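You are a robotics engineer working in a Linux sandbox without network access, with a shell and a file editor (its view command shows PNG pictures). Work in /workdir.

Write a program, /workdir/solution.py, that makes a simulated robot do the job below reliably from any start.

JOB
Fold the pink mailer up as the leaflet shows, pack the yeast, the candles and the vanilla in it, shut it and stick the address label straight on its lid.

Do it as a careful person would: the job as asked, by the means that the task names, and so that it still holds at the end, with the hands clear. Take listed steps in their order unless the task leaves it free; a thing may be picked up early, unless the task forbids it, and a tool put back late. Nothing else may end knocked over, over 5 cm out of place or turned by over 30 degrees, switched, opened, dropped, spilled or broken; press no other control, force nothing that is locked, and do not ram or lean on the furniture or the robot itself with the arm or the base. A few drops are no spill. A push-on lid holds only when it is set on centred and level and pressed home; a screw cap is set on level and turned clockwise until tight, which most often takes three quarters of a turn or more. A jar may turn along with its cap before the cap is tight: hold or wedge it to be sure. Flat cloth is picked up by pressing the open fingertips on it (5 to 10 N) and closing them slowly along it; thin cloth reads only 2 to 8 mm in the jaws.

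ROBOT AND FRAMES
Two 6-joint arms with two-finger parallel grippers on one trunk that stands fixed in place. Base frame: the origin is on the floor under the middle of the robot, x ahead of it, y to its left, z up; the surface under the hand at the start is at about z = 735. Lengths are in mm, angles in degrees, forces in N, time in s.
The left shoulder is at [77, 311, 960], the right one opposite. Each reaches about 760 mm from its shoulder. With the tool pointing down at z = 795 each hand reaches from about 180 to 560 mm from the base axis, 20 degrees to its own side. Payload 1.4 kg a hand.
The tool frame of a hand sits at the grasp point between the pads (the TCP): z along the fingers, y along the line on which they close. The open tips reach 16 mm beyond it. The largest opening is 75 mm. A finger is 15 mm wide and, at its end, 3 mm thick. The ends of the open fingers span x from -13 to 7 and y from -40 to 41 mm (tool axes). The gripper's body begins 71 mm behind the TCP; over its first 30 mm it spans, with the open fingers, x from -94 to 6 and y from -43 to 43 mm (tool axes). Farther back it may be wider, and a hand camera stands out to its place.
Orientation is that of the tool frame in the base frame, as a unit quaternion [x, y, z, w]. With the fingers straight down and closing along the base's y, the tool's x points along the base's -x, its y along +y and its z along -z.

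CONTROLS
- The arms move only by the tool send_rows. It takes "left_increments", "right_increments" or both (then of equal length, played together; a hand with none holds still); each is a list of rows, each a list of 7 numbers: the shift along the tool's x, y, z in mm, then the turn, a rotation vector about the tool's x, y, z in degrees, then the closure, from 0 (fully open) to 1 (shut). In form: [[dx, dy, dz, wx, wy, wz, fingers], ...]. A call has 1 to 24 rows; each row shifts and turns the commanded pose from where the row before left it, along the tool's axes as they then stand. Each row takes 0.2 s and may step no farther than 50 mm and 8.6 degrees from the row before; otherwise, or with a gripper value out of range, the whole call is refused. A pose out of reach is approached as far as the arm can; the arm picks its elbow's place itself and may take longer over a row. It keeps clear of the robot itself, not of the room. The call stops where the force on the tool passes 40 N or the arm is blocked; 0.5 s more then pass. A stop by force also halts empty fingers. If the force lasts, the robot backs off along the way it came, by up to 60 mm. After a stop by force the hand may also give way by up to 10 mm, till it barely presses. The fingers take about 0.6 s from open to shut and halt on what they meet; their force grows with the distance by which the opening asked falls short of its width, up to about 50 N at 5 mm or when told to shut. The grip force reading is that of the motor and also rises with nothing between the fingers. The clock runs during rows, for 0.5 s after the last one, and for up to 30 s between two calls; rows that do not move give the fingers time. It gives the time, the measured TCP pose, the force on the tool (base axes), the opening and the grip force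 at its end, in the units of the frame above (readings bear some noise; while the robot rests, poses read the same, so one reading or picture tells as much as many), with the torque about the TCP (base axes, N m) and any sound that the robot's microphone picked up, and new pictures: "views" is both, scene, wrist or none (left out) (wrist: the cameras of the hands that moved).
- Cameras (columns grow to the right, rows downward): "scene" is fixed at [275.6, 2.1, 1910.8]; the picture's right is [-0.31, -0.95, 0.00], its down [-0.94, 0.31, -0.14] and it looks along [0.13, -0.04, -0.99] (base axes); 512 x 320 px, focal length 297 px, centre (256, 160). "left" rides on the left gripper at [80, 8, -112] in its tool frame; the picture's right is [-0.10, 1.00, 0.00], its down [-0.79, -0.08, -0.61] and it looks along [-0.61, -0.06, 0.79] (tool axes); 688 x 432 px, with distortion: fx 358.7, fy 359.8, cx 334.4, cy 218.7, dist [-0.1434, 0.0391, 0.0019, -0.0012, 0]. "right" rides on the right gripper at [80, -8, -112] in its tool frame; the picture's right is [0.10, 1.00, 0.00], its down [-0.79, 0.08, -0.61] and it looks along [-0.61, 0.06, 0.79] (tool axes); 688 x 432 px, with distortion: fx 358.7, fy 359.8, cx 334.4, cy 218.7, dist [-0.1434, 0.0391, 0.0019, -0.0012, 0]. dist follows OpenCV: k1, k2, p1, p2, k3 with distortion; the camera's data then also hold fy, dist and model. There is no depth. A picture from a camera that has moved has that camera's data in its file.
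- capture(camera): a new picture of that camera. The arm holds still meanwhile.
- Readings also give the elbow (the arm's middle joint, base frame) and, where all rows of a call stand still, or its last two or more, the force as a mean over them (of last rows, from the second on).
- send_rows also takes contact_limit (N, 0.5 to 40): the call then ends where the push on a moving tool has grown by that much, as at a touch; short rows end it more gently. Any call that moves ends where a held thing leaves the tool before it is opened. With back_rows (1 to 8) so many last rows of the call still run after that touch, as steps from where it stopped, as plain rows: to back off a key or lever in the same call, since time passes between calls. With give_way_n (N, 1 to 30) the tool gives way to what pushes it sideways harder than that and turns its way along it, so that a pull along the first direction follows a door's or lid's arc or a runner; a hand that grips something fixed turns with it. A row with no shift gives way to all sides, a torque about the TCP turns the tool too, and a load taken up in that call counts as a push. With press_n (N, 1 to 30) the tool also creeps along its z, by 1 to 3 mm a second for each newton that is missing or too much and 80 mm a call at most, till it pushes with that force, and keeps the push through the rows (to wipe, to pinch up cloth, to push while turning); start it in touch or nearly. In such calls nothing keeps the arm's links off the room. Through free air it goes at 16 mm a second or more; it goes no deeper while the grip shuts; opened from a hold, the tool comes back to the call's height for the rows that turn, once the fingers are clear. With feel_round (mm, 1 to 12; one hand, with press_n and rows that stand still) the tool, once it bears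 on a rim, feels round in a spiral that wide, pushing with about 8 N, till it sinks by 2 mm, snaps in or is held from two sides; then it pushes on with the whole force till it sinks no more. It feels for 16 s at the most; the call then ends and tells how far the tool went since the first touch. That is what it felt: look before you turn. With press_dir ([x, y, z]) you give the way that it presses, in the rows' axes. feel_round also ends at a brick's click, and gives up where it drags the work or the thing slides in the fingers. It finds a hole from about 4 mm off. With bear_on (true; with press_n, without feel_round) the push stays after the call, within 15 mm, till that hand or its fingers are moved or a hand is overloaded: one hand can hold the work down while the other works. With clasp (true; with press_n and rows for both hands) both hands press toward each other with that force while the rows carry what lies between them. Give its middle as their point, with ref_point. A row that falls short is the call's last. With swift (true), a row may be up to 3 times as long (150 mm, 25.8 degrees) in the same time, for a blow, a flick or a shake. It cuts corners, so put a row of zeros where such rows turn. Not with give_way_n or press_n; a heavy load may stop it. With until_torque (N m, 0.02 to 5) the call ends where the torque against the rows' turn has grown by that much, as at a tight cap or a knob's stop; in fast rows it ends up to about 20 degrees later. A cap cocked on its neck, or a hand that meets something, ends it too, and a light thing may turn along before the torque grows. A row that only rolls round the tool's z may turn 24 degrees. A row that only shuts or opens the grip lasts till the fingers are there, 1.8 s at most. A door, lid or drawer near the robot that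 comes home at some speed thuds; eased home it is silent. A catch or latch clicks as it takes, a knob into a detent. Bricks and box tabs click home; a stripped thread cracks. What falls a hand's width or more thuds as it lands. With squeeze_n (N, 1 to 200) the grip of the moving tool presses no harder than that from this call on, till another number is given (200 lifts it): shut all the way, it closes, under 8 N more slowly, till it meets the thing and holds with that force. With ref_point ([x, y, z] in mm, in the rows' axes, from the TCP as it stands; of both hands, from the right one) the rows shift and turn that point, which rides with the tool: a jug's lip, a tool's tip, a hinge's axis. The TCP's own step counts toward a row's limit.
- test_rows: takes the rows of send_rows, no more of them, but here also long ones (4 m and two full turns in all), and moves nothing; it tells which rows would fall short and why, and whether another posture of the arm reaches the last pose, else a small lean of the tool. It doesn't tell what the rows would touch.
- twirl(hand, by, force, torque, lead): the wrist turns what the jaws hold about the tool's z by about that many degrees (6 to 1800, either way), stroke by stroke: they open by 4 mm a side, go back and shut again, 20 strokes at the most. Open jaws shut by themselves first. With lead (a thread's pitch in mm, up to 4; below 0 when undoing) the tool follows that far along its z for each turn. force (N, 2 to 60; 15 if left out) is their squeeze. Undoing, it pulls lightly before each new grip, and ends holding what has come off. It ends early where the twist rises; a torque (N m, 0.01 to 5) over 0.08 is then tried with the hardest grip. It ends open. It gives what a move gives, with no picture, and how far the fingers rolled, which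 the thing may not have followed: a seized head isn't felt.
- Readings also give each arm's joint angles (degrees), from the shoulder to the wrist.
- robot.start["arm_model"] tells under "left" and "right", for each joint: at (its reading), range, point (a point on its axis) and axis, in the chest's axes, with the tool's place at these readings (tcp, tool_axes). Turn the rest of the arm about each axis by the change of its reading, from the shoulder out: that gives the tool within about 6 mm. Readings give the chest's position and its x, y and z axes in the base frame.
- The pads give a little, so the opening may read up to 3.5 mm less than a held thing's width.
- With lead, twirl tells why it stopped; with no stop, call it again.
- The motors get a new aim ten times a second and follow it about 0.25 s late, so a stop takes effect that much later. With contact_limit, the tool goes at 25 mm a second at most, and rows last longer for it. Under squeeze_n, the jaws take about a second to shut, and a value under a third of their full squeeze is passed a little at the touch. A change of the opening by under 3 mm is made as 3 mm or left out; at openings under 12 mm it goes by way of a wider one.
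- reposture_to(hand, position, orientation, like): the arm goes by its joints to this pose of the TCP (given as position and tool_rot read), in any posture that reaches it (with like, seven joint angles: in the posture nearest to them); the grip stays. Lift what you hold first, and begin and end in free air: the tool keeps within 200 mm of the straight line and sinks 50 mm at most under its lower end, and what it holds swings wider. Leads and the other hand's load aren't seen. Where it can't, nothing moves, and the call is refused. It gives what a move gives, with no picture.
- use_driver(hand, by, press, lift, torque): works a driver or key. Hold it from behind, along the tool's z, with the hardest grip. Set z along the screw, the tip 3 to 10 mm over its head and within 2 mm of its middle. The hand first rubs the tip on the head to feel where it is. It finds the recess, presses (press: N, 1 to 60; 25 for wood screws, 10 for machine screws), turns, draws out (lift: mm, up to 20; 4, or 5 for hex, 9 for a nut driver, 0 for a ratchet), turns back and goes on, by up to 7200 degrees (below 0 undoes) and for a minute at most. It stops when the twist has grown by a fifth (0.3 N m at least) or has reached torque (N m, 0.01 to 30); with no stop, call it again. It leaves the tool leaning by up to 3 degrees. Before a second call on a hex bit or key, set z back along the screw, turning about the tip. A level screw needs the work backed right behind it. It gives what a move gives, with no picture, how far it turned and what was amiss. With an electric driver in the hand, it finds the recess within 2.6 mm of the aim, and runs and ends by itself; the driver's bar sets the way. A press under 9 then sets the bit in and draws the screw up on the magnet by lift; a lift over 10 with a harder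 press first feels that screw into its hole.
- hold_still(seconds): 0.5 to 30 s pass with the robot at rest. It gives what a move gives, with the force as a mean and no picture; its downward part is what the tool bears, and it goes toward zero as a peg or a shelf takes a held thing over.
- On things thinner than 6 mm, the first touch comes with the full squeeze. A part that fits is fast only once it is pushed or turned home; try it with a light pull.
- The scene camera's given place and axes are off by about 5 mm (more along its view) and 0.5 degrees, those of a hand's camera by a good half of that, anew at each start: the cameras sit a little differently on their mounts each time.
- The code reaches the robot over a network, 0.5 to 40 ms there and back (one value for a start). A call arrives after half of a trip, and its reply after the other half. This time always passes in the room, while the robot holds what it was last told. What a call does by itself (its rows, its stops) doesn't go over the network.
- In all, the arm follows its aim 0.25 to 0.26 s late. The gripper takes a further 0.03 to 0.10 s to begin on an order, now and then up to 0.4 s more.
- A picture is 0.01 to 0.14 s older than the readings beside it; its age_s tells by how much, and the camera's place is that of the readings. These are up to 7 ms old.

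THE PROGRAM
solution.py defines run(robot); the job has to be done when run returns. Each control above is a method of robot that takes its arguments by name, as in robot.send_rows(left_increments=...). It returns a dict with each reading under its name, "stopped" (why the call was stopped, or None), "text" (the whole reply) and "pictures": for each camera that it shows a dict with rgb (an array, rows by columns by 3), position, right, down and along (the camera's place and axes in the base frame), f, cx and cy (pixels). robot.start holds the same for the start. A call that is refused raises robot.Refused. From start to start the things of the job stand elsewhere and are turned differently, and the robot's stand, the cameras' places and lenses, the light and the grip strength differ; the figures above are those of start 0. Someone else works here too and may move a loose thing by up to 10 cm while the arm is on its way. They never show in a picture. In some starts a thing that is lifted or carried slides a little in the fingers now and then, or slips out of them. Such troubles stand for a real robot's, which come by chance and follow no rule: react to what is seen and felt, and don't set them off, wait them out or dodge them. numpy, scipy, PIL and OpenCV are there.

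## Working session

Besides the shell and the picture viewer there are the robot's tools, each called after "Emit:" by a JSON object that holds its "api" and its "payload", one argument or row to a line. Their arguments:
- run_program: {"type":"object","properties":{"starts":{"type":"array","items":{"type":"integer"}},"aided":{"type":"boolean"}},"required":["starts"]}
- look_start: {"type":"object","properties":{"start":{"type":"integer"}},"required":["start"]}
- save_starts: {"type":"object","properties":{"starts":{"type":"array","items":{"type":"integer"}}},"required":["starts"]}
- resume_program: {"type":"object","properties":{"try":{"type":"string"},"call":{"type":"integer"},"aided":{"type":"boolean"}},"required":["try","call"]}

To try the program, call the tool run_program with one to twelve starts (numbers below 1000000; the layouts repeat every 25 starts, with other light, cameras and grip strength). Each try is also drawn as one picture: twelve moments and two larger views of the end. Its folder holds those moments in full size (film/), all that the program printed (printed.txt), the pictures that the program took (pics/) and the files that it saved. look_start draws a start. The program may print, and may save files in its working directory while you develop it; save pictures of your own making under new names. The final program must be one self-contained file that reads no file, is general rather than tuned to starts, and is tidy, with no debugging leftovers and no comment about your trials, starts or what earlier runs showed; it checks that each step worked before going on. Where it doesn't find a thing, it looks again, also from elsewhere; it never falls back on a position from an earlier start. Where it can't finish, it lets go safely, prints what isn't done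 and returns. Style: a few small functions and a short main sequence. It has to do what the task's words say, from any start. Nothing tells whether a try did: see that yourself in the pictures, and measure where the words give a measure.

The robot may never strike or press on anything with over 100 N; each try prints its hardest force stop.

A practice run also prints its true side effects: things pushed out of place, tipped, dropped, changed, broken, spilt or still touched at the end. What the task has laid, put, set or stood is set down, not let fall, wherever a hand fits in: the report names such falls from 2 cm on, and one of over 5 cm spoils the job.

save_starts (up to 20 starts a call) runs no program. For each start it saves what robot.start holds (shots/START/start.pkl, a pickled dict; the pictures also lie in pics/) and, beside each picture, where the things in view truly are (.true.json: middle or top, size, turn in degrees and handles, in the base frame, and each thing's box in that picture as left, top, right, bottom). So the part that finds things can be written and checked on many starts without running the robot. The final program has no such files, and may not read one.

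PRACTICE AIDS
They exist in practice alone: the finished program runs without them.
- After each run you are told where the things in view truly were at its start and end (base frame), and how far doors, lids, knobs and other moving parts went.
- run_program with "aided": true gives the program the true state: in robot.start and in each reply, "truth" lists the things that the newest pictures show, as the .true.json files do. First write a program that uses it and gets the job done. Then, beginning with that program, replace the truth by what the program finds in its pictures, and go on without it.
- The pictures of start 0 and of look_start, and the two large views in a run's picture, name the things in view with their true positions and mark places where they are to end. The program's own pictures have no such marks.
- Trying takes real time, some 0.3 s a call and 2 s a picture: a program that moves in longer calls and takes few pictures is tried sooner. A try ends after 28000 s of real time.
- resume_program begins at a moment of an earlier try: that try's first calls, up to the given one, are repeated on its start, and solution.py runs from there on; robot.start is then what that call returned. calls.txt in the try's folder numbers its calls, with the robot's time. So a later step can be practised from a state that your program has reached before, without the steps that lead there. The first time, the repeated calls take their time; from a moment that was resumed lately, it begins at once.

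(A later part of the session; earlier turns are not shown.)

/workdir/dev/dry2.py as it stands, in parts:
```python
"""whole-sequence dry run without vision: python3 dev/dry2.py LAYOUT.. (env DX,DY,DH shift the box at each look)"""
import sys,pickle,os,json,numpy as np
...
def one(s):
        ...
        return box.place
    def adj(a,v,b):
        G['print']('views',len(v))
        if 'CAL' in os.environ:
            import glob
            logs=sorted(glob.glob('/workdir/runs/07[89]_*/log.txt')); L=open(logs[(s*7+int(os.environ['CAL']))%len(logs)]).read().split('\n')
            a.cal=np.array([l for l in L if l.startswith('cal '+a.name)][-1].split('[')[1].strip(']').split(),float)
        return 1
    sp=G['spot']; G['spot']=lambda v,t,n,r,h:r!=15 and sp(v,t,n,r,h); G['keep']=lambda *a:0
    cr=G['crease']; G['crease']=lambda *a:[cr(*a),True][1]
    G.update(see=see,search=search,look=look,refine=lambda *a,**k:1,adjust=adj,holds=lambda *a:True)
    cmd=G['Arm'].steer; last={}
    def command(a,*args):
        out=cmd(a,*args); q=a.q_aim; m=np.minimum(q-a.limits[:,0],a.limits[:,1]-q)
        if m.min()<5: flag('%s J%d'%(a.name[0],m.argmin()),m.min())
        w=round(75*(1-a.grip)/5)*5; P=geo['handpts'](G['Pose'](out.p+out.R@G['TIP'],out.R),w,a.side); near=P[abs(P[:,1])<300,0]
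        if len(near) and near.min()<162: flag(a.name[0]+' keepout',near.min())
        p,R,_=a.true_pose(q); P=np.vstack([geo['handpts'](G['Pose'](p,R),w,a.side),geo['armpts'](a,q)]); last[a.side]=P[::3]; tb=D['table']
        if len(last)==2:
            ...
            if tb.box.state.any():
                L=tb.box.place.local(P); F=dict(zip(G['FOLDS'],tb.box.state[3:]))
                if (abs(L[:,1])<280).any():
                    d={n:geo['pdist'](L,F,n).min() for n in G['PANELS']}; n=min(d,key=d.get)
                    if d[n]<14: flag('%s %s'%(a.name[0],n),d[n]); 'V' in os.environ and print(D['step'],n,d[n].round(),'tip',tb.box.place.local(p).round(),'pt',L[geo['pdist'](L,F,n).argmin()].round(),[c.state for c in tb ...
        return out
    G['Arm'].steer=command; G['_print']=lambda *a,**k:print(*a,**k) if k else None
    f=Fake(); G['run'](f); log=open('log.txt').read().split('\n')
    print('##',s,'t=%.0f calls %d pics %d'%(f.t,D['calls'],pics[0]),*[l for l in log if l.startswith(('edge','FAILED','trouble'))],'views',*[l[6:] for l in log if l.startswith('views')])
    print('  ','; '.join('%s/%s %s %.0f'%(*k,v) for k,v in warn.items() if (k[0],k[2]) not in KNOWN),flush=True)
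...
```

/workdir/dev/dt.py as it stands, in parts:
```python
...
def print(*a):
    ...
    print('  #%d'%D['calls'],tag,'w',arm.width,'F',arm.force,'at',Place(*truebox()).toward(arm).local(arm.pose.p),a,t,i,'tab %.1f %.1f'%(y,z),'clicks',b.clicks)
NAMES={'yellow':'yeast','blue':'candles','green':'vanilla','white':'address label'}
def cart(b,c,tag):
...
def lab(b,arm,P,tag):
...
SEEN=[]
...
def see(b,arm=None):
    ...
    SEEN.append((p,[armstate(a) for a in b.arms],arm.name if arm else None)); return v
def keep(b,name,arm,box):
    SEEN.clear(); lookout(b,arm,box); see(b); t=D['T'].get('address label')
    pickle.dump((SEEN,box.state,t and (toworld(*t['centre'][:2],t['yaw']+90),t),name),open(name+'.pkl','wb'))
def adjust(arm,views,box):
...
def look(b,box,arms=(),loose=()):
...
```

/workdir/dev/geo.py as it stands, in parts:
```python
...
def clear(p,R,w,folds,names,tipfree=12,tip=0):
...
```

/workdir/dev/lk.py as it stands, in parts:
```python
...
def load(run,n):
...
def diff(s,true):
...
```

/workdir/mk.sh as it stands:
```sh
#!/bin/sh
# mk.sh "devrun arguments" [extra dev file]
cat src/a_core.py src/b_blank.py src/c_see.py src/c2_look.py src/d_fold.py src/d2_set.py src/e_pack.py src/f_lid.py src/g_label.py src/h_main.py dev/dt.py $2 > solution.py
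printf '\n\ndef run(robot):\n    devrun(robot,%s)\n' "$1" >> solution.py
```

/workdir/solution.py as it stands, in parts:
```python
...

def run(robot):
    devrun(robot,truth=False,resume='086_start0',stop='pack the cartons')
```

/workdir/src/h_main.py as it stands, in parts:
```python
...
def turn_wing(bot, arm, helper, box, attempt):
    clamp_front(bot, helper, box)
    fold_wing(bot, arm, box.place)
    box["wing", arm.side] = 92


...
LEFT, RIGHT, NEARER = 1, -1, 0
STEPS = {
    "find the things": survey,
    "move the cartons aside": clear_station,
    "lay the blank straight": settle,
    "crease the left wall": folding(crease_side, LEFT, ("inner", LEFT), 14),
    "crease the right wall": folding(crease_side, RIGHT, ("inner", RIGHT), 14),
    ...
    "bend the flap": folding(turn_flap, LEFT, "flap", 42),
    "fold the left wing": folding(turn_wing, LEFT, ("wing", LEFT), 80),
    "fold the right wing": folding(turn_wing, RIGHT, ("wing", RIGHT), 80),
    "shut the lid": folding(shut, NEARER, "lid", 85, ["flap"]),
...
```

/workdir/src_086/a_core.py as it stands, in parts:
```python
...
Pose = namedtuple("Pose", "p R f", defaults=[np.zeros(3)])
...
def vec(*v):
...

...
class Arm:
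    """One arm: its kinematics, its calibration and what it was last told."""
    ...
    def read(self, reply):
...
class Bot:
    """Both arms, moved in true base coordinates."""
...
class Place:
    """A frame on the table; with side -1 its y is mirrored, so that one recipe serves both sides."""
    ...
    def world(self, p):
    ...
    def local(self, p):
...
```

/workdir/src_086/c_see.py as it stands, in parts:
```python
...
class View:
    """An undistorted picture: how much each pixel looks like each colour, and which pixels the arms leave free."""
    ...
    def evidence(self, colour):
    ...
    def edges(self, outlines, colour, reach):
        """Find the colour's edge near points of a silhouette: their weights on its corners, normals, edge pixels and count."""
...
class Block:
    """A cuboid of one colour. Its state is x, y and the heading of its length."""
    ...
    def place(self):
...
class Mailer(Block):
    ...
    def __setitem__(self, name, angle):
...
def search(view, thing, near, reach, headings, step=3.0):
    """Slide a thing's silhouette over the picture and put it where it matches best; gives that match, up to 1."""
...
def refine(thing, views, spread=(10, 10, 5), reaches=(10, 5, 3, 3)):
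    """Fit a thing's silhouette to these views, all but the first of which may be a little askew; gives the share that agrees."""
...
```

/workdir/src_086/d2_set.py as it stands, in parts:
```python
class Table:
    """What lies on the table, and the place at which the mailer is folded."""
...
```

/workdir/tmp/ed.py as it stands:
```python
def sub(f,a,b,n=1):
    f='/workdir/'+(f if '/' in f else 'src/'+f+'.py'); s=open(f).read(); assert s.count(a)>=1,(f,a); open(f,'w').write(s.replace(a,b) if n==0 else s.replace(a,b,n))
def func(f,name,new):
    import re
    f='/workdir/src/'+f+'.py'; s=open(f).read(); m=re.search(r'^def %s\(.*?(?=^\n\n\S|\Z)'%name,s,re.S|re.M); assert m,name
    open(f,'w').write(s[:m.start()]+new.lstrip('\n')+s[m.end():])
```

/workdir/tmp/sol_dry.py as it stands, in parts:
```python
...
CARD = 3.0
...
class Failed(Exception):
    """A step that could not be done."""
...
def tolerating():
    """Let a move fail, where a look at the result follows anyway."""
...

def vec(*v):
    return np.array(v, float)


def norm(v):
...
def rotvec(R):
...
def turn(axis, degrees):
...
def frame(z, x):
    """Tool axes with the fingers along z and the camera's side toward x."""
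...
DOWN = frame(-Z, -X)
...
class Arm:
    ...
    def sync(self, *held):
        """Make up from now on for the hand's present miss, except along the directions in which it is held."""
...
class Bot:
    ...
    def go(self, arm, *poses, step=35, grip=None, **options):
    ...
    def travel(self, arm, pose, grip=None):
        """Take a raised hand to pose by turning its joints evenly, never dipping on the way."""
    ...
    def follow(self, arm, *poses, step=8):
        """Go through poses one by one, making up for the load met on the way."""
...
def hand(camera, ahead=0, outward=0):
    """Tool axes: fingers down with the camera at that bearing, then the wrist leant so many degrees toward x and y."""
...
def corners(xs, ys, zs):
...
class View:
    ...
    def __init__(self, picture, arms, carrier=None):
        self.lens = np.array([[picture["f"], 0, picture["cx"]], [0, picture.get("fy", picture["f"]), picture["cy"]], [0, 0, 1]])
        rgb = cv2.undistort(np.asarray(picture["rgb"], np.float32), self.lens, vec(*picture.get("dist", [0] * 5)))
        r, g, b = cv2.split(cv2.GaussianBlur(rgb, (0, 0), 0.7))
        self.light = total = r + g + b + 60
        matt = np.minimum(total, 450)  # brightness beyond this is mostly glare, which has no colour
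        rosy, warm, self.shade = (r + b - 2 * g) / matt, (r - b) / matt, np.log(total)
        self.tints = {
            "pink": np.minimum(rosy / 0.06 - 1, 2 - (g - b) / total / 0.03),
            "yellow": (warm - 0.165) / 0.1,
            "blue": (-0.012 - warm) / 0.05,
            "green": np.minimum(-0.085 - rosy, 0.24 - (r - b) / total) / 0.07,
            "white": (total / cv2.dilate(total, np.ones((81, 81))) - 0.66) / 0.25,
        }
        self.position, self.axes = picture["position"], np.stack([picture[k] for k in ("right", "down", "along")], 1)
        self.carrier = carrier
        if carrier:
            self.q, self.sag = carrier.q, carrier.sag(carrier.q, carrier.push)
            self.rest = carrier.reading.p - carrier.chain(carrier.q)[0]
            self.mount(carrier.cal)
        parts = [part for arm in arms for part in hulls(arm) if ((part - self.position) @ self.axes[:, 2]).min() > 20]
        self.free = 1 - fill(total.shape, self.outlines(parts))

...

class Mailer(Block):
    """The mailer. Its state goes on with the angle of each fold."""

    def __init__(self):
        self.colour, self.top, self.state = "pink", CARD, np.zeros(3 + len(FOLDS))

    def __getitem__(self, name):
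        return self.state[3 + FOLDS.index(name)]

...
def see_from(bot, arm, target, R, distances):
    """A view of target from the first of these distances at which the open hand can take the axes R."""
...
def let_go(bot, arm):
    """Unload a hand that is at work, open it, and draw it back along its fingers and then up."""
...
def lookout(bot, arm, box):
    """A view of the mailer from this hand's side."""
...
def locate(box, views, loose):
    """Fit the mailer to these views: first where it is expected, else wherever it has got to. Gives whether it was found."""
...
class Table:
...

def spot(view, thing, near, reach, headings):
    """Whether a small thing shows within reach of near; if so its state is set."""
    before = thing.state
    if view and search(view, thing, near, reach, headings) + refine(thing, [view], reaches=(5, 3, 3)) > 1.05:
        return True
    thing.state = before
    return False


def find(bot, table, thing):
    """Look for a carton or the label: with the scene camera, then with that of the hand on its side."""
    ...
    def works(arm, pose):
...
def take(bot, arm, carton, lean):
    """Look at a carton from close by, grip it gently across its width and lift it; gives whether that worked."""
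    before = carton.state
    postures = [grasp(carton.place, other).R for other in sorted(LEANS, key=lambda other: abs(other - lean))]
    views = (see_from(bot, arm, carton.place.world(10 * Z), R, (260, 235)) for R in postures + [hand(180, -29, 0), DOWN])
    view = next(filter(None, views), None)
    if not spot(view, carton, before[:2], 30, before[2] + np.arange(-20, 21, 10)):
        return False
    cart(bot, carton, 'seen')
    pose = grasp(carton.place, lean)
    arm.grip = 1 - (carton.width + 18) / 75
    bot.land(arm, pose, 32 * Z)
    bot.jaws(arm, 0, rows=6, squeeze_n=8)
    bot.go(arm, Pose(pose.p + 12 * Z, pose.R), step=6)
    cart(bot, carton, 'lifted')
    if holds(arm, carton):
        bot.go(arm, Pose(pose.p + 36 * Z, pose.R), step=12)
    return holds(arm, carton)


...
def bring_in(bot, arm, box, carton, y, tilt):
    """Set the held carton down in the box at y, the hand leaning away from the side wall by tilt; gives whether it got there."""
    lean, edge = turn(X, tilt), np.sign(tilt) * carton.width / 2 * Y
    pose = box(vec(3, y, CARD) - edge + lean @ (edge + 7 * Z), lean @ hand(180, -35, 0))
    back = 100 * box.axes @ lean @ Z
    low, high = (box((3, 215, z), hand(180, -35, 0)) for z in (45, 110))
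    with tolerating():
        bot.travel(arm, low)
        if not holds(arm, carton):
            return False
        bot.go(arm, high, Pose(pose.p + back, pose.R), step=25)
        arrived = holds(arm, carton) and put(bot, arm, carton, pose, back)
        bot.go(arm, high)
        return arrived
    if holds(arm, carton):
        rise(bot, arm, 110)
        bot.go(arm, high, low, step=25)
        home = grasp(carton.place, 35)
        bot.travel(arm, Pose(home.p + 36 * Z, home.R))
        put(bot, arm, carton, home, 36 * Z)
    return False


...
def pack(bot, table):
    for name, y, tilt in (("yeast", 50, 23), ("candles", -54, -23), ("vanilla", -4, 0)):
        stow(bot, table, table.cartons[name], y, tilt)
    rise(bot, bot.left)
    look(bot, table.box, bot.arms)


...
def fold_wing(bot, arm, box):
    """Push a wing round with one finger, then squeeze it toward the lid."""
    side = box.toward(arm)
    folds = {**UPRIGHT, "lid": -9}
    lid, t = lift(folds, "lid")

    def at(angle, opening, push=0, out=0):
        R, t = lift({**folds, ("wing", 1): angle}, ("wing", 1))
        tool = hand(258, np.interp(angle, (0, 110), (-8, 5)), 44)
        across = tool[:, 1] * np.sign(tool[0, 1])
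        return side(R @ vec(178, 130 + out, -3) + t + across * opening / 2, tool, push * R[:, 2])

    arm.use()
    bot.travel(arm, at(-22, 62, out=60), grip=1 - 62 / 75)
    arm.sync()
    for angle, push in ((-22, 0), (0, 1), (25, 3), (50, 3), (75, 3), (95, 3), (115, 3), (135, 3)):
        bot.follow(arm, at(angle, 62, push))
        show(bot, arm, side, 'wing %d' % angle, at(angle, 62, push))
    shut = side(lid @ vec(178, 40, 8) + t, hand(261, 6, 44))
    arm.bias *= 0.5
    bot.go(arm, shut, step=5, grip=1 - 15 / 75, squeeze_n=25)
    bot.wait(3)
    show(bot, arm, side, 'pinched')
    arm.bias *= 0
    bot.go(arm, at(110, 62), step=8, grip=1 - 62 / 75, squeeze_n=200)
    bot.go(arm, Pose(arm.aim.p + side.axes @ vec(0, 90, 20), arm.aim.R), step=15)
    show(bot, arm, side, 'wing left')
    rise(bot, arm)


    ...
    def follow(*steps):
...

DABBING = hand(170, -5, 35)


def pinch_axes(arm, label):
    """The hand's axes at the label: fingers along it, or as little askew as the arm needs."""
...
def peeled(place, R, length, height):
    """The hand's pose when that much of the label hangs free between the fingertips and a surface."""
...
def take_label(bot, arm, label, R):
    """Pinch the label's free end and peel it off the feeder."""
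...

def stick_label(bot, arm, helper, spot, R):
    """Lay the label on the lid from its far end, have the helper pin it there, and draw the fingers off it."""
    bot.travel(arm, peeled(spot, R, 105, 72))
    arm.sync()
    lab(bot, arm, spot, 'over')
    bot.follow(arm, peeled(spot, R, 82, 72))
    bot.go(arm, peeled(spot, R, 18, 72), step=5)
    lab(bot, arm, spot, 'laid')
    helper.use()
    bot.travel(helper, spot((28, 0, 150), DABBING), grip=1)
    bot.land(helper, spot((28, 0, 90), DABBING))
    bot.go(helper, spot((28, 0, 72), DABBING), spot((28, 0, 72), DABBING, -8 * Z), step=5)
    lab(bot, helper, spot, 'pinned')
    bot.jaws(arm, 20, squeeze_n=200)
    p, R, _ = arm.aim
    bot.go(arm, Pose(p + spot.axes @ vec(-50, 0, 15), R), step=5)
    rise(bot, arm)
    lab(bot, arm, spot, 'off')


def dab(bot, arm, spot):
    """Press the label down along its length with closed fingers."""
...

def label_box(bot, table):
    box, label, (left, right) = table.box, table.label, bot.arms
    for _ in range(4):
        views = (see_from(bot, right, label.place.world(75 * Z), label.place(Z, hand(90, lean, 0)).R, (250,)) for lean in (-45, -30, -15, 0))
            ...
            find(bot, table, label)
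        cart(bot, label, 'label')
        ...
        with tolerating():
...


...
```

View /workdir/tmp/a.png

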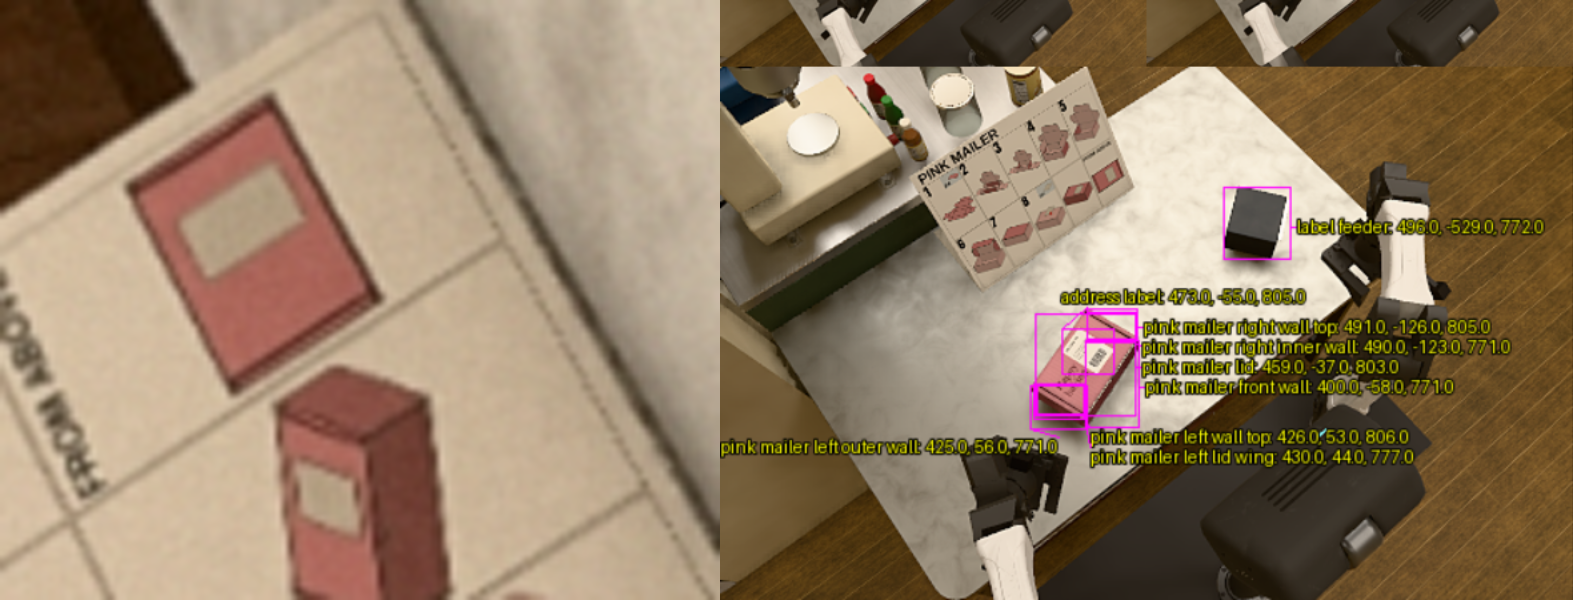

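```bash
cd /workdir && python3 - <<'E'
import cv2,numpy as np
H=cv2.getPerspectiveTransform(np.float32([(271,94),(383,297),(233,394),(126,187)]),np.float32([(-63,-99.5),(-63,99.5),(63,99.5),(63,-99.5)]))
p=cv2.perspectiveTransform(np.float32([[(272,160),(306,218),(210,281),(177,221)]]),H)[0]; print(p,p.mean(0))
E
cat dev/off.py; cat > tmp/lb.py <<'E'
exec(open('/workdir/dev/lk.py').read())
def loadk(run,name):
    d='/workdir/runs/'+run; st=pickle.load(open(d+'/start.pkl','rb'))
    seen,state,t,_=pickle.load(open(d+'/%s.pkl'%name,'rb')); views=[]
    for p,states,name in seen:
        arms=[Arm(k,st) for k in('left','right')]
        for a,s in zip(arms,states): a.__dict__.update({k:Pose(*v) if isinstance(v,tuple) else v for k,v in s.items()})
        p=dict(p); p['rgb']=cv2.imdecode(p['rgb'],1); v=View(p,arms,dict(left=arms[0],right=arms[1]).get(name))
        v.rgb=cv2.undistort(p['rgb'],v.lens,vec(*p.get('dist',[0]*5))); v.name=name; views.append(v)
    return views,state,t,arms
E
python3 - <<'E'
exec(open('/workdir/tmp/lb.py').read())
I=[]
for s in (2,3,10,12,14,24):
    views,state,t,_=loadk('086_start%d'%s,'stuck'); v=views[1]
    v.tints['pale']=-v.tints['pink']
    b=Block('pale',85,60,71,71); P=Place(*state[:3]); near=P.world(-20*Y)[:2]
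    sc=search(v,b,near,25,state[2]+vec(-12,0,12)); sh=refine(b,[v],reaches=(5,3,3))
    print(s,'%.2f %.2f'%(sc,sh),P.local(b.place.origin)[:2].round(1),(b.state[2]-state[2]).round(1),'true',P.local(vec(*t[0][:2],0))[:2].round(1),(t[0][2]-state[2]).round(1))
    H=v.lens@v.axes.T@np.stack([-P.axes[:,1],-P.axes[:,0],P.world((80,120,71))-v.position],1)
    I.append(np.vstack([cv2.warpPerspective(im,H,(240,160),flags=cv2.INTER_CUBIC|cv2.WARP_INVERSE_MAP) for im in (v.rgb[...,::-1],cv2.cvtColor(np.uint8(v.evidence('pale')*127+128),cv2.COLOR_GRAY2BGR))]))
cv2.imwrite('/workdir/tmp/a.png',np.hstack(I))
E
```

```text
[[-40.418488 -49.945213]
 [-41.915234   8.267634]
 [ 40.388844   9.100504]
 [ 41.428463 -49.98387 ]] [ -0.12910461 -20.640236  ]
import sys,pickle,time,json
for f in 'a_core b_blank c_see c2_look'.split(): exec(compile(open(f'/workdir/src/{f}.py').read(),f,'exec'))
np.set_printoptions(precision=1,suppress=True,linewidth=200)
def truth(i):
    T={}
    for c in ['scene','right','left']:
        for t in json.load(open(f'/workdir/shots/{i}/pics/000_{c}.true.json'))['things']: T[t['name']]=t
    return T
def wrap(a,m=360): return (a+m/2)%m-m/2
2 0.82 0.80 [  5.  -20.6] -2.1 true [  5.3 -20.3] -1.2
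3 0.89 1.00 [  2.2 -25.5] -1.1 true [  3.4 -24.1] -1.7
10 0.81 0.97 [  5.5 -20.4] 2.2 true [  6.6 -20.8] 3.6
12 0.86 1.00 [  1.5 -25.1] -2.8 true [  3.6 -25.3] -3.5
14 0.84 1.00 [  3.7 -14.1] -1.1 true [  2.9 -13.6] -1.0
24 0.80 1.00 [  6.2 -22.3] -1.4 true [  7.6 -21.2] -1.1
```

View /workdir/tmp/a.png

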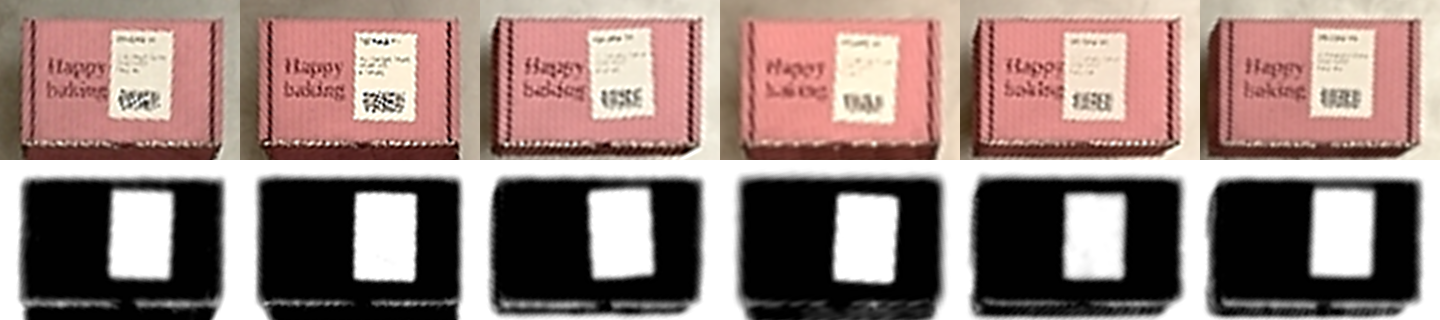

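```bash
cd /workdir
python3 - <<'E'
exec(open('tmp/ed.py').read())
sub('c_see','''        self.position, self.axes = picture''','''        self.tints["pale"] = -self.tints["pink"]
        self.position, self.axes = picture''')
sub('c_see','''class Mailer(Block):''','''class HangingLabel(Block):
    """The label in the fingers. Its state is that of its low end, and goes on with its height, slope and twist."""

    def __init__(self):
        self.colour, self.top, self.state = "pale", 88, vec(0, 0, 0, 88, 52, 0)

    def outlines(self, view, state):
        face = corners((0, -85), (-30, 30), (0,))[[0, 1, 3, 2]] @ (turn(X, state[5]) @ turn(Y, state[4])).T
        return view.outlines([Place(*state[:3]).world(face + state[3] * Z)])


class Mailer(Block):''')
sub('d2_set','''def spot(view, thing, near, reach, headings):''','''def spot(view, thing, near, reach, headings, spread=(10, 10, 5)):''')
sub('d2_set','refine(thing, [view], reaches=(5, 3, 3))','refine(thing, [view], spread, (5, 5, 3, 3))')
sub('g_label','''DABBING = hand(170, -5, 35)
''','''DABBING = hand(170, -5, 35)
LABEL_PLACE = vec(0, -21, 0)  # on the lid, as in the leaflet
''')
sub('g_label','''def stick_label(bot, arm, helper, spot, R):
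    """Lay the label on the lid from its far end, have the helper pin it there, and draw the fingers off it."""
    bot.travel(arm, peeled(spot, R, 105, 72))
    arm.sync()
    lab(bot, arm, spot, 'over')
''','''def label_state(box, ahead=0):
    return np.r_[box.place.world(LABEL_PLACE + ahead * X)[:2], box.state[2]]


def aim_label(bot, arm, helper, box, R):
    """Shift and turn the label over the lid till the helper's camera shows it square over its place; gives the hand's frame for it."""
    aim, label = label_state(box, -4), HangingLabel()
    for _ in range(3):
        bot.follow(arm, *[peeled(Place(*aim), R, 105, 72)] * 2)
        lab(bot, arm, Place(*label_state(box)), 'over')
        postures = (hand(255, 0, 40), hand(235, 0, 35), hand(205, -10, 25))
        view = first(see_from(bot, helper, Place(*aim).world((25, 0, 100)), posture, (300, 280)) for posture in postures)
        if not (view and locate(box, [view], ())):
            break
        wanted = label_state(box, 43)
        if not spot(view, label, wanted[:2], 25, wanted[2] + vec(-8, 0, 8), (10, 10, 8, 3, 3, 5)):
            break
        off = np.clip(wanted - label.state[:3], -10, 10)
        print('hanging', off, label.state[3:])
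        aim += off
        if norm(off / (3, 3, 1)) < 1.5:
            break
    keep(bot, 'held', box)
    return Place(*aim)


def stick_label(bot, arm, helper, spot, R):
    """Lay the label on the lid from its far end, have the helper pin it there, and draw the fingers off it."""
    bot.follow(arm, peeled(spot, R, 100, 72))
''')
sub('a_core','''def vec(*v):''','''def first(items):
    """The first of these that is not None, if any."""
    return next(filter(None, items), None)


def vec(*v):''')
sub('e_pack','''    views = (see_from(bot, arm, carton.place.world(10 * Z), R, (260, 235)) for R in postures + [hand(180, -29, 0), DOWN])
    view = next(filter(None, views), None)
''','''    view = first(see_from(bot, arm, carton.place.world(10 * Z), R, (260, 235)) for R in postures + [hand(180, -29, 0), DOWN])
''')
func('h_main','label_box','''
def fetch_label(bot, table):
    """Bring the label over the box with the right hand; gives that hand's axes in the label's frame."""
    label, arm = table.label, bot.right
    for _ in range(4):
        view = first(see_from(bot, arm, label.place.world(75 * Z), label.place(Z, hand(90, lean, 0)).R, (250,)) for lean in (-45, -30, -15, 0))
        if not spot(view, label, label.state[:2], 40, label.state[2] + np.arange(-20, 21, 10)):
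            find(bot, table, label)
        cart(bot, label, 'label')
        R = pinch_axes(arm, label.place)
        print('skew', np.degrees(rotvec(R @ hand(90, -45, 0).T)))
        with tolerating():
            take_label(bot, arm, label.place, R)
            bot.travel(arm, peeled(Place(*label_state(table.box)), R, 125, 72))
            if not spot(see(bot), label, label.state[:2], 15, label.state[2:]):
                return R
        let_go(bot, arm)
    raise Failed("the label did not come off the feeder")


def label_box(bot, table):
    box, (left, right) = table.box, bot.arms
    R = fetch_label(bot, table)
    stick_label(bot, right, left, aim_label(bot, right, left, box, R), Place(*label_state(box)), R)
    lookout(bot, right, box)
    dab(bot, left, Place(*label_state(box)))
    look(bot, box)
    stuck, wanted = Block("pale", 85, 60, 71, 71), label_state(box)
    seen = spot(see(bot), stuck, wanted[:2], 25, wanted[2] + vec(-12, 0, 12))
    cart(bot, stuck, 'stuck')
    if not seen or abs(stuck.state[2] - wanted[2]) > 6:
        raise Failed("the label does not show straight on the lid")
''')
sub('g_label','def stick_label(bot, arm, helper, spot, R):','def stick_label(bot, arm, helper, aim, spot, R):')
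sub('g_label','''    bot.follow(arm, peeled(spot, R, 100, 72))
    bot.follow(arm, peeled(spot, R, 82, 72))
    bot.go(arm, peeled(spot, R, 18, 72), step=5)''','''    bot.follow(arm, peeled(aim, R, 100, 72), peeled(aim, R, 82, 72))
    bot.go(arm, peeled(aim, R, 18, 72), step=5)''')
sub('dev/dt.py',"""def keep(b,name,arm,box):
    SEEN.clear(); lookout(b,arm,box); see(b); t=""","""def keep(b,name,box):
    t=""")
sub('dev/dt.py',"pickle.dump((SEEN,box.state,t and","pickle.dump((SEEN[-2:],box.state,t and")
sub('dev/dt.py',"'white':'address label'","'white':'address label','pale':'address label'")
sub('e_pack','(("yeast", 50, 23), ("candles", -54, -23), ("vanilla", -4, 0))','(("yeast", 57, 23), ("candles", -54, -23), ("vanilla", -1.5, 0))')
sub('e_pack','pose = box(vec(3, y, CARD)','pose = box(vec(-1, y, CARD)')
sub('f_lid','grip=1 - 15 / 75, squeeze_n=25','grip=1 - 20 / 75, squeeze_n=25')
sub('dev/dry2.py',"G.update(see=see,","G.update(locate=lambda *a:1,see=see,")
E
sh mk.sh ""; cp solution.py tmp/sol_dry.py; (CAL=1 python3 dev/dry2.py 2 18 22 & CAL=2 python3 dev/dry2.py 3 13 24; wait) 2>&1 | cut -c1-900
```

```text
Traceback (most recent call last):
  File "/workdir/dev/dry2.py", line 76, in <module>
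    for s in sys.argv[1:]: one(int(s))
                           ~~~^^^^^^^^
  File "/workdir/dev/dry2.py", line 73, in one
    f=Fake(); G['run'](f); log=open('log.txt').read().split('\n')
              ~~~~~~~~^^^
  File "solution.py", line 1884, in run
    devrun(robot,)
    ~~~~~~^^^^^^^^
  File "solution.py", line 1874, in devrun
    try: step(b,table)
         ~~~~^^^^^^^^^
  File "solution.py", line 1726, in label_box
    stick_label(bot, right, left, aim_label(bot, right, left, box, R), Place(*label_state(box)), R)
                                  ~~~~~~~~~^^^^^^^^^^^^^^^^^^^^^^^^^^
  File "solution.py", line 1532, in aim_label
    if not spot(view, label, wanted[:2], 25, wanted[2] + vec(-8, 0, 8), (10, 10, 8, 3, 3, 5)):
           ~~~~^^^^^^^^^^^^^^^^^^^^^^^^^^^^^^^^^^^^^^^^^^^^^^^^^^^^^^^^^^^^^^^^^^^^^^^^^^^^^^
TypeError: one.<locals>.<lambda>() takes 5 positional arguments but 6 were given
Traceback (most recent call last):
  File "/workdir/dev/dry2.py", line 76, in <module>
    for s in sys.argv[1:]: one(int(s))
                           ~~~^^^^^^^^
  File "/workdir/dev/dry2.py", line 73, in one
    f=Fake(); G['run'](f); log=open('log.txt').read().split('\n')
              ~~~~~~~~^^^
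  File "solution.py", line 1884, in run
    devrun(robot,)
    ~~~~~~^^^^^^^^
  File "solution.py", line 1874, in devrun
    try: step(b,table)
         ~~~~^^^^^^^^^
  File "solution.py", line 1726, in label_box
    stick_label(bot, right, left, aim_label(bot, right, left, box, R), Place(*label_state(box)), R)
                                  ~~~~~~~~~^^^^^^^^^^^^^^^^^^^^^^^^^^
  File "solution.py", line 1532, in aim_label
    if not spot(view, label, wanted[:2], 25, wanted[2] + vec(-8, 0, 8), (10, 10, 8, 3, 3, 5)):
           ~~~~^^^^^^^^^^^^^^^^^^^^^^^^^^^^^^^^^^^^^^^^^^^^^^^^^^^^^^^^^^^^^^^^^^^^^^^^^^^^^^
TypeError: one.<locals>.<lambda>() takes 5 positional arguments but 6 were given
```

```bash
cd /workdir && python3 - <<'E'
exec(open('tmp/ed.py').read())
sub('dev/dry2.py',"G['spot']=lambda v,t,n,r,h:r!=15 and sp(v,t,n,r,h);","""G['spot']=lambda v,t,n,r,h,*a:(t.state.__setitem__(slice(3),[*n,h[1]]) or True) if t.colour=='pale' else r!=15 and sp(v,t,n,r,h);""")
sub('dev/dry2.py',"('edge','FAILED','trouble')","('edge','FAILED','trouble','hanging')")
E
(CAL=1 python3 dev/dry2.py 2 18 22 & CAL=2 python3 dev/dry2.py 3 13 24; wait) 2>&1 | cut -c1-900
```

```text
## 3 t=1148 calls 706 pics 119 edge 196 station [356.   11.5   0. ] hanging [0. 0. 0.] [88. 52.  0.] views 10 10 10 10
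   raise the front wall/stroke l keepout 146; shut the lid/shut_lid l J3 3
## 2 t=1137 calls 702 pics 115 edge 196 station [356.  -39.5   0. ] hanging [0. 0. 0.] [88. 52.  0.] views 7 10 9 10
   crease the left wall/crease l keepout 159; shut the lid/shut_lid r J3 3
## 13 t=1151 calls 705 pics 116 edge 200 station [360.  -41.6   0. ] hanging [0. 0. 0.] [88. 52.  0.] views 7 10 10 10
   shut the lid/shut_lid r J3 3
## 18 t=1154 calls 708 pics 120 edge 208 station [368.   29.1   0. ] hanging [0. 0. 0.] [88. 52.  0.] views 10 10 10 11
   raise the front wall/stroke l keepout 136; lock the left wall/seat l keepout 160; lock the right wall/stroke feeder 8; bend the flap/bend_flap l J5 3; bend the flap/rise l J5 3; shut the lid/shut_lid l J3 3
## 24 t=1128 calls 691 pics 116 edge 252 station [371. -38.   0.] hanging [0. 0. 0.] [88. 52.  0.] views 7 10 11 10
   shut the lid/shut_lid r J3 3
## 22 t=1147 calls 702 pics 115 edge 196 station [356.  -39.5   0. ] hanging [0. 0. 0.] [88. 52.  0.] views 7 10 9 10
   crease the left wall/crease l keepout 159; shut the lid/shut_lid r J3 3
```

```bash
cd /workdir && cat > rc.sh <<'E'
#!/bin/sh
# rc.sh RUN "step" : the call from which to resume that step
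python3 - "$1" "$2" <<'P'
import pickle,sys
t=pickle.load(open('/workdir/runs/%s/points.pkl'%sys.argv[1],'rb'))[sys.argv[2]]['t']
L=[l.split() for l in open('/workdir/runs/%s/calls.txt'%sys.argv[1])]
i=min((k for k in range(len(L)) if L[k][3]!='capture'),key=lambda k:abs(float(L[k][1])-t))
while i+1<len(L) and L[i+1][3]=='capture': i+=1
print(t,*L[i])
P
E
chmod +x rc.sh; ./rc.sh 086_start10 "pack the cartons"; ./rc.sh 086_start14 "pack the cartons"; ./rc.sh 086_start12 "stick on the label"; sh mk.sh "truth=False,resume='086_start10'"
```

```text
1274.4 795 1274.4 s capture
1106.6 708 1106.7 s capture
1553.9 993 1553.9 s capture
```

Emit:
{"api": "resume_program", "payload": {
  "try": "086_start10",
  "call": 795,
  "aided": true
}}

```text
start 10: the program ran to its end; ended at 1699 s after 266 calls; force stops 0; side effects: none; picture: runs/089_start10/film.png
truly, at the start (base frame, mm): pink mailer middle [457.0, -227.0, 736.0], turned 28.0 degrees; yeast middle [320.0, 173.0, 745.0], turned -141.0 degrees; pink mailer inside top [455.0, -223.0, 738.0], turned 28.0 degrees; candles middle [419.0, 194.0, 744.0], turned 1.0 degrees; vanilla middle [576.0, 197.0, 744.0], turned 154.0 degrees; address label middle [385.0, -492.0, 810.0], turned -118.0 degrees; pink mailer left back ear middle [305.0, -201.0, 736.0], turned to 0.0 degrees (shut 90.0, open 0.0); pink mailer left outer wall middle [340.0, -290.0, 736.0], turned to 0.0 degrees (shut 90.0, open 0.0); pink mailer left wall top middle [307.0, -308.0, 736.0], turned to 0.0 degrees (shut 90.0, open 0.0); pink mailer left inner wall middle [274.0, -325.0, 736.0], turned to 0.0 degrees (shut 90.0, open 0.0); pink mailer back wall middle [412.0, -142.0, 736.0], turned to -0.0 degrees (shut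 90.0, open 0.0); pink mailer left lid wing middle [268.0, -112.0, 736.0], turned to 0.0 degrees (shut 90.0, open 0.0); pink mailer left front ear middle [394.0, -368.0, 736.0], turned to -0.0 degrees (shut 90.0, open 0.0); pink mailer lid middle [367.0, -59.0, 736.0], turned to -0.0 degrees (shut 90.0, open 0.0); pink mailer front wall middle [503.0, -311.0, 736.0], turned to 0.0 degrees (shut 90.0, open 0.0); pink mailer right back ear middle [520.0, -85.0, 736.0], turned to 0.0 degrees (shut 90.0, open 0.0)
truly, at the end (base frame, mm): pink mailer middle [456.0, -39.0, 736.0], turned -72.0 degrees; address label middle [456.0, -59.0, 805.0], turned -72.0 degrees; label feeder middle [421.0, -511.0, 772.0], turned -118.0 degrees
truly, parts that move: pink mailer left back ear turns from 90 (shut) to 0 (open) degrees: 0 at the start, -1.7 to 157.1 on the way, 89.6 at the end; pink mailer left outer wall turns from 90 (shut) to 0 (open) degrees: 0 at the start, -0.1 to 90.5 on the way, 89.6 at the end; pink mailer left wall top turns from 90 (shut) to 0 (open) degrees: 0 at the start, -0.1 to 92.6 on the way, 90.3 at the end; pink mailer left inner wall turns from 90 (shut) to 0 (open) degrees: 0 at the start, -0.2 to 136.8 on the way, 89.1 at the end; pink mailer back wall turns from 90 (shut) to 0 (open) degrees: -0 at the start, -0 to 111.6 on the way, 91 at the end; pink mailer left lid wing turns from 90 (shut) to 0 (open) degrees: 0 at the start, 0 to 163.2 on the way, 92.7 at the end; pink mailer left front ear turns from 90 (shut) to 0 (open) degrees: -0 at the start, -27.8 to 155.1 on the way, 89.5 at the end; pink mailer lid turns from 90 (shut) to 0 (open) degrees: -0 at the start, -36.8 to 91.5 on the way, 91.2 at the end
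```

```bash
cd /workdir && grep -E "==|put|pinched|wing left|push 16|TEXT|trouble|over|hanging|laid|dabbed|stuck|FAIL|END" runs/089_start10/log.txt | sed 's/F \[[^]]*\]//; s/  */ /g' | cut -c1-170
```

```text
== pack the cartons resume call 796 t=1274
 #812 put yeast est [628.6 281.2 0.1] off [181.3 278.3] 1.5 z 748.0 tilt 0 w 56.4 inbox [ 4.1 51.1] 0
 #830 put candles est [515.4 283.1 0.8] off [ 65. 386.3] 2.2 z 747.0 tilt 0 w 47.4 inbox [ 10. -54.8] 0
 #848 put vanilla est [414.5 307.3 -0. ] off [-31.3 358.4] 1.4 z 747.0 tilt 0 w 51.5 inbox [ 4.1 -2.9] 0
== bend the flap resume call 858 t=1362
== fold the left wing resume call 891 t=1414
 #908 pinched l tip 60,42,113 err -2,2,-6 F 2,-1,1 w 18.3 M448,-48 y-0 t0 flap=69 lid=-9 wL=163
 #910 wing left l tip 54,164,139 err -5,3,-8 F -3,-1,-1 w 62.0 M448,-48 y-0 t0 wL=93
== fold the right wing resume call 924 t=1468
 #941 pinched r tip 62,41,117 err -1,1,-1 F 1,1,-1 w 20.1 M448,-47 y-1 t0 flap=68 lid=-11 wR=161
 #943 wing left r tip 59,163,145 err 1,1,-1 F -5,-1,1 w 62.0 M448,-48 y-1 t0 wL=93 wR=88
== shut the lid resume call 957 t=1521
 #972 push 16 r tip -52,32,66 err 1,7,2 F -4,1,15 w 75.0 M446,-52 y-4 t0 flap=88 lid=92 wL=93 wR=89
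== turn the box resume call 982 t=1559
== stick on the label resume call 1007 t=1601
 #1020 over tip [ -0.8 0. 146. ] w 0.3 [ 18.2 3.6 124. ] yaw 5.2 tilt 50 [826.0, 892.0]
hanging [-2.7 -7.2 -6.4] [92.7 48.9 -2.2]
 #1026 over tip [ -6.1 -7.1 144.7] w 0.3 [ 13. -6. 124.] yaw -0.3 tilt 50 [826.0, 892.0]
hanging [0.9 5.3 0.4] [94.6 49.2 -2.2]
 #1031 over tip [ -2. -1.1 146.7] w 0.3 [ 18.2 -1.5 125. ] yaw -0.3 tilt 49 [828.0, 893.0]
hanging [-3.3 -0.1 0.2] [96.3 48.2 -2.2]
 #1037 laid tip [-33.5 -0.6 85.6] w 0.3 [-3.2 0.1 83. ] yaw -0.6 tilt 9 [805.0, 832.0]
 #1057 dabbed tip [-41.2 1.8 163. ] w 0.0 [-10.2 -8.1 70. ] yaw -0.6 tilt 2 [803.0, 807.0]
 #1061 stuck address label est [480. -59.3 17.3] off [1.2 1.1] -0.3 z 805.0 tilt 2 w 75.0 inbox [ -5.7 -19.2] 0
END t=1698 M478,-40 y18 t0
```

```bash
cd /workdir && python3 - <<'E'
exec(open('tmp/ed.py').read())
sub('c_see','''    """The label in the fingers. Its state is that of its low end, and goes on with its height, slope and twist."""

    def __init__(self):
        self.colour, self.top, self.state = "pale", 88, vec(0, 0, 0, 88, 52, 0)''','''    """The label in the fingers. Its state tells where it would come to lie, and goes on with its low end's height, its slope and its twist."""

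    def __init__(self):
        self.colour, self.top, self.state = "pale", 92, vec(0, 0, 0, 92, 51, 0)''')
sub('c_see','face + state[3] * Z','face + (48, 0, state[3])')
sub('g_label','''def label_state(box, ahead=0):
    return np.r_[box.place.world(LABEL_PLACE + ahead * X)[:2], box.state[2]]''','''def label_state(box):
    """Where the leaflet shows the label on the lid."""
    return np.r_[box.place.world(-21 * Y)[:2], box.state[2]]''')
sub('g_label','''LABEL_PLACE = vec(0, -21, 0)  # on the lid, as in the leaflet
''','')
sub('g_label','aim, label = label_state(box, -4), HangingLabel()','aim = label_state(box)')
sub('g_label','wanted = label_state(box, 43)','label, wanted = HangingLabel(), label_state(box)')
sub('f_lid','grip=1 - 20 / 75, squeeze_n=25','grip=1 - 24 / 75, squeeze_n=25')
sub('h_main','box["wing", arm.side] = 92','box["wing", arm.side] = 90')
sub('h_main','("wing", LEFT), 80)','("wing", LEFT), 76)')
sub('h_main','("wing", RIGHT), 80)','("wing", RIGHT), 76)')
open('src/i_run.py','w').write('''

def run(robot):
    bot, table = Bot(robot), Table()
    for done, step in enumerate(STEPS.values()):
        try:
            step(bot, table)
        except (Failed, robot.Refused) as trouble:
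            print(f"Stopped: {trouble}. Not done: {', '.join(list(STEPS)[done:])}.")
            break
    else:
        print("The mailer is folded, packed, shut and labelled.")
    for action in (let_go, withdraw):
        for arm in bot.arms:
            with tolerating():
                action(bot, arm)
''')
open('final.sh','w').write('''#!/bin/sh
# builds the tidy solution.py
cat src/a_core.py src/b_blank.py src/c_see.py src/c2_look.py src/d_fold.py src/d2_set.py src/e_pack.py src/f_lid.py src/g_label.py src/h_main.py src/i_run.py | grep -vE "^ *(show|tab|lab|cart|keep)\\(|^ *print\\('" > solution.py
python3 -c "compile(open('solution.py').read(),'solution.py','exec')"
''')
E
sh final.sh; wc -l solution.py; python3 -m pyflakes solution.py 2>&1 | head; sed -n '/== turn in the left back/,/== turn in the right back/p' runs/086_start12/log.txt | grep -E "look|ear (15.|-?[0-9]|left) " | cut -c1-160;  grep -h "^move\|trouble" runs/086_start{0,1,2,3}/log.txt | cut -c1-100 | head -20; sed -n '/== lay the/,/== crease/p' runs/086_start3/log.txt | grep look
```

```text
1735 solution.py
python3.13: No module named pyflakes
#539 look23 [424.5 -40.2   1.2] off [7.9 1.4 0.3] F=83(+3) B=75(+3) eLF=-1(+3) Li=14 eRF=-1(-4) Ri=21 
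#556 look24 [409.6 -39.2   0.3] off [7.  0.4 0.4] F=83(+3) B=74(+3) eLF=-1(+3) Li=14 eRF=-1(-3) Ri=21 
  #563 back ear -1 l tip 75,138,20 err -5,-1,-5 F 3,-1,-2 w 0.0 M403,-40 y-0 t0 B=74 F=83 Li=14
  #575 back ear 157 l tip 57,58,38 err 5,2,2 F -2,2,1 w 0.0 M403,-40 y-0 t0 B=55 F=83 eLB=159
  #576 back ear 157 l tip 54,55,37 err 2,-1,2 F -1,2,1 w 0.0 M403,-40 y-0 t0 B=55 F=83 eLB=158
  #577 back ear 157 l tip 52,55,35 err -1,-1,-0 F -0,-0,1 w 0.0 M403,-40 y-0 t0 B=55 F=83 eLB=157
  #580 back ear left l tip 34,139,83 err 0,2,0 F 1,-1,-1 w 0.0 M403,-40 y-0 t0 B=55 F=83 Li=14 eLB=92
#591 look25 [402.5 -39.9   0. ] off [-0.1 -0.2  0.2] F=83(+3) B=55 eLB=92(-3) Li=14 Ri=21 
move green [325.5 241.6 269.5] 35 [409.  316.7   0. ]
move yellow [455.7 207.2 259.6] 35 [509.  316.7   0. ]
move blue [525.6 200.6 269.5] 35 [619.  291.7   0. ]
trouble: the back wall slipped out of the fingers
trouble: stopped in row 16 (right hand): the force on the tool passed its limit at 41 N (the reading
trouble: stopped in row 15 (right hand): the force on the tool passed its limit at 41 N (the reading
trouble: stopped in row 15 (right hand): the force on the tool passed its limit at 40 N (the reading
trouble: the side wall's tabs did not click
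trouble: the side wall did not roll in over the ears
trouble: the side wall did not roll in over the ears
trouble: the side wall did not roll in over the ears
move blue [452.8 259.6 -78.9] 35 [415.  300.8   0. ]
move yellow [580.9 167.8   9.7] 35 [525.  300.8   0. ]
move green [467.9 223.6 -39.7] 35 [391.  279.2   0. ]
move yellow [357.8 114.   22.6] 20 [491.  279.2   0. ]
move blue [506.2  74.3  27.6] 35 [601.  279.2   0. ]
trouble: the back wall slipped out of the fingers
trouble: the back wall slipped out of the fingers
move green [387.7 364.7  78. ] 35 [571.  330.7   0. ]
move yellow [297.4 351.   71.9] 35 [421.  405.7   0. ]
#136 look4 [379.7   1.5 -23.6] off [-0.  -0.1  0. ]  
#154 look5 [372.8   8.5 -10.8] off [-0.  -0.2 -0.1]  
#174 look6 [367.3   9.4  -7.1] off [ 0.4 -0.3  0.6]  
#193 look7 [363.7   8.1  -5.2] off [-0.2  0.3  0.5]  
#210 look8 [362.6   8.   -4.7] off [-0.2  0.2 -0. ]  
#226 look9 [360.3   7.1  -3.6] off [-0.5  0.3  0.1]  
#260 look10 [360.3   7.1  -3.6] off [-0.6  0.3  0.1]  
#294 look11 [360.3   7.2  -3.6] off [ 0.   0.1 -0. ]  
```

```bash
cd /workdir && sed -n '/== raise the back/,/look24/p' runs/086_start12/log.txt | grep -v "back [0-9]" | cut -c1-160; sed -n '/look5/,/look9/p' runs/086_start3/log.txt | cut -c1-120
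```

```text
== raise the back wall  resume call 506  t=779
  #525 back left r tip 145,122,215 err -1,2,2 F -4,-1,-1 w 0.0 M417,-41 y1 t0 F=83 Li=14
#536 look22 [418.2 -40.5   1.3] off [1.6 1.2 0.4] F=83(+3) B=75 eLF=-1(+3) Li=14 eRF=-1(-4) Ri=21 
== turn in the left back ear  resume call 537  t=836
#539 look23 [424.5 -40.2   1.2] off [7.9 1.4 0.3] F=83(+3) B=75(+3) eLF=-1(+3) Li=14 eRF=-1(-4) Ri=21 
  #546 slide r tip 409,-170,7 err 6,2,4 F 4,-1,7 w 0.0 M407,-40 y-0 t0 Li=14 Ri=21
  #547 slide r tip 405,-171,7 err 2,1,-0 F 6,1,7 w 0.0 M404,-40 y-0 t0 Li=14 Ri=21
  #548 slide r tip 403,-171,7 err 0,1,0 F 4,1,7 w 0.0 M403,-40 y-0 t0 Li=14 Ri=21
#556 look24 [409.6 -39.2   0.3] off [7.  0.4 0.4] F=83(+3) B=74(+3) eLF=-1(+3) Li=14 eRF=-1(-3) Ri=21 
#154 look5 [372.8   8.5 -10.8] off [-0.  -0.2 -0.1]  
  #161 slide r tip 358,-128,5 err -3,-0,2 F -4,1,14 w 0.0 M372,9 y-11 t0
  #162 slide r tip 360,-129,6 err -5,1,0 F -5,-0,11 w 0.0 M368,10 y-8 t0
  #163 slide r tip 361,-129,6 err -4,1,-0 F -7,-2,13 w 0.0 M367,10 y-8 t0
  #164 slide r tip 361,-129,6 err -4,1,0 F -7,-1,14 w 0.0 M367,10 y-8 t0
  #165 slide r tip 362,-129,5 err -4,0,-0 F -7,1,16 w 0.0 M367,10 y-8 t0
  #166 slide r tip 362,-129,5 err -4,0,-0 F -8,0,14 w 0.0 M367,10 y-8 t0
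#174 look6 [367.3   9.4  -7.1] off [ 0.4 -0.3  0.6]  
  #181 slide r tip 357,-130,5 err -4,1,2 F -2,2,13 w 0.0 M365,9 y-6 t0
  #182 slide r tip 358,-131,6 err -3,1,-0 F -4,2,12 w 0.0 M364,8 y-6 t0
  #183 slide r tip 358,-131,6 err -3,0,-0 F -5,2,14 w 0.0 M364,8 y-6 t0
  #184 slide r tip 358,-131,6 err -3,0,0 F -5,2,13 w 0.0 M364,8 y-6 t0
  #185 slide r tip 358,-131,6 err -3,0,-0 F -6,2,14 w 0.0 M364,8 y-6 t0
#193 look7 [363.7   8.1  -5.2] off [-0.2  0.3  0.5]  
  #200 slide r tip 356,-130,5 err -4,0,2 F -4,0,15 w 0.0 M363,8 y-6 t0
  #201 slide r tip 357,-130,6 err -4,0,0 F -4,1,14 w 0.0 M363,8 y-5 t0
  #202 slide r tip 357,-130,6 err -3,0,-0 F -5,2,14 w 0.0 M363,8 y-5 t0
#210 look8 [362.6   8.   -4.7] off [-0.2  0.2 -0. ]  
  #217 slide r tip 356,-132,6 err -2,-1,3 F -2,3,11 w 0.0 M361,7 y-4 t0
  #218 slide r tip 356,-132,6 err -2,-1,-0 F -4,2,14 w 0.0 M361,7 y-4 t0
#226 look9 [360.3   7.1  -3.6] off [-0.5  0.3  0.1]  
```

```bash
cd /workdir && cat tmp/v.py; python3 - <<'E'
exec(open('/workdir/dev/lk.py').read())
views,before,true,step=load('086_start12',23)
b=Mailer(); b.state=before.copy(); print(locate(b,views,()),diff(b.state,true))
v=views[0]; I=[]
for im in (v.rgb[...,::-1].copy(),cv2.cvtColor(np.uint8(v.evidence('pink')*127+128),cv2.COLOR_GRAY2BGR)):
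    k=5; u0,v0=200,70; im=cv2.resize(im[v0:v0+110,u0:u0+160],None,fx=k,fy=k,interpolation=cv2.INTER_CUBIC)
    for s,c in ((true,(0,200,0)),(b.state,(255,0,0))):
        for o in b.outlines(v,s): cv2.polylines(im,[np.int32(((o-(u0,v0)+.5)*k-.5)*16)],True,c,1,cv2.LINE_AA,4)
    for p in v.edges(b.outlines(v,true),'pink',5)[2]: cv2.circle(im,np.int32((p-(u0,v0)+.5)*k),2,(0,0,255),-1)
    I.append(im)
cv2.imwrite('/workdir/tmp/a.png',np.hstack(I))
E
```

```text
exec(open('/workdir/dev/lk.py').read())
V,b,t,s=load(sys.argv[1],int(sys.argv[2])); box=Mailer(); I=[]
for v in V:
    O=box.outlines(v,t); P=np.vstack(O); c=(P.min(0)+P.max(0))/2; r=(P.max(0)-P.min(0)).max()/2+8; k=300/r
    M=np.array([[k,0,300-k*c[0]],[0,k,300-k*c[1]]]); im=cv2.warpAffine(v.rgb[...,::-1],M,(600,600),flags=cv2.INTER_CUBIC)
    for o in O: cv2.polylines(im,[np.int32((o*k+M[:,2])*16)],True,(0,200,0),1,cv2.LINE_AA,4)
    I.append(im)
cv2.imwrite('/workdir/tmp/a.png',np.hstack(I))
True [7.9 1.4 0.3] F=83(+3) B=75(+3) eLF=-1(+3) eRF=-1(-4)
```

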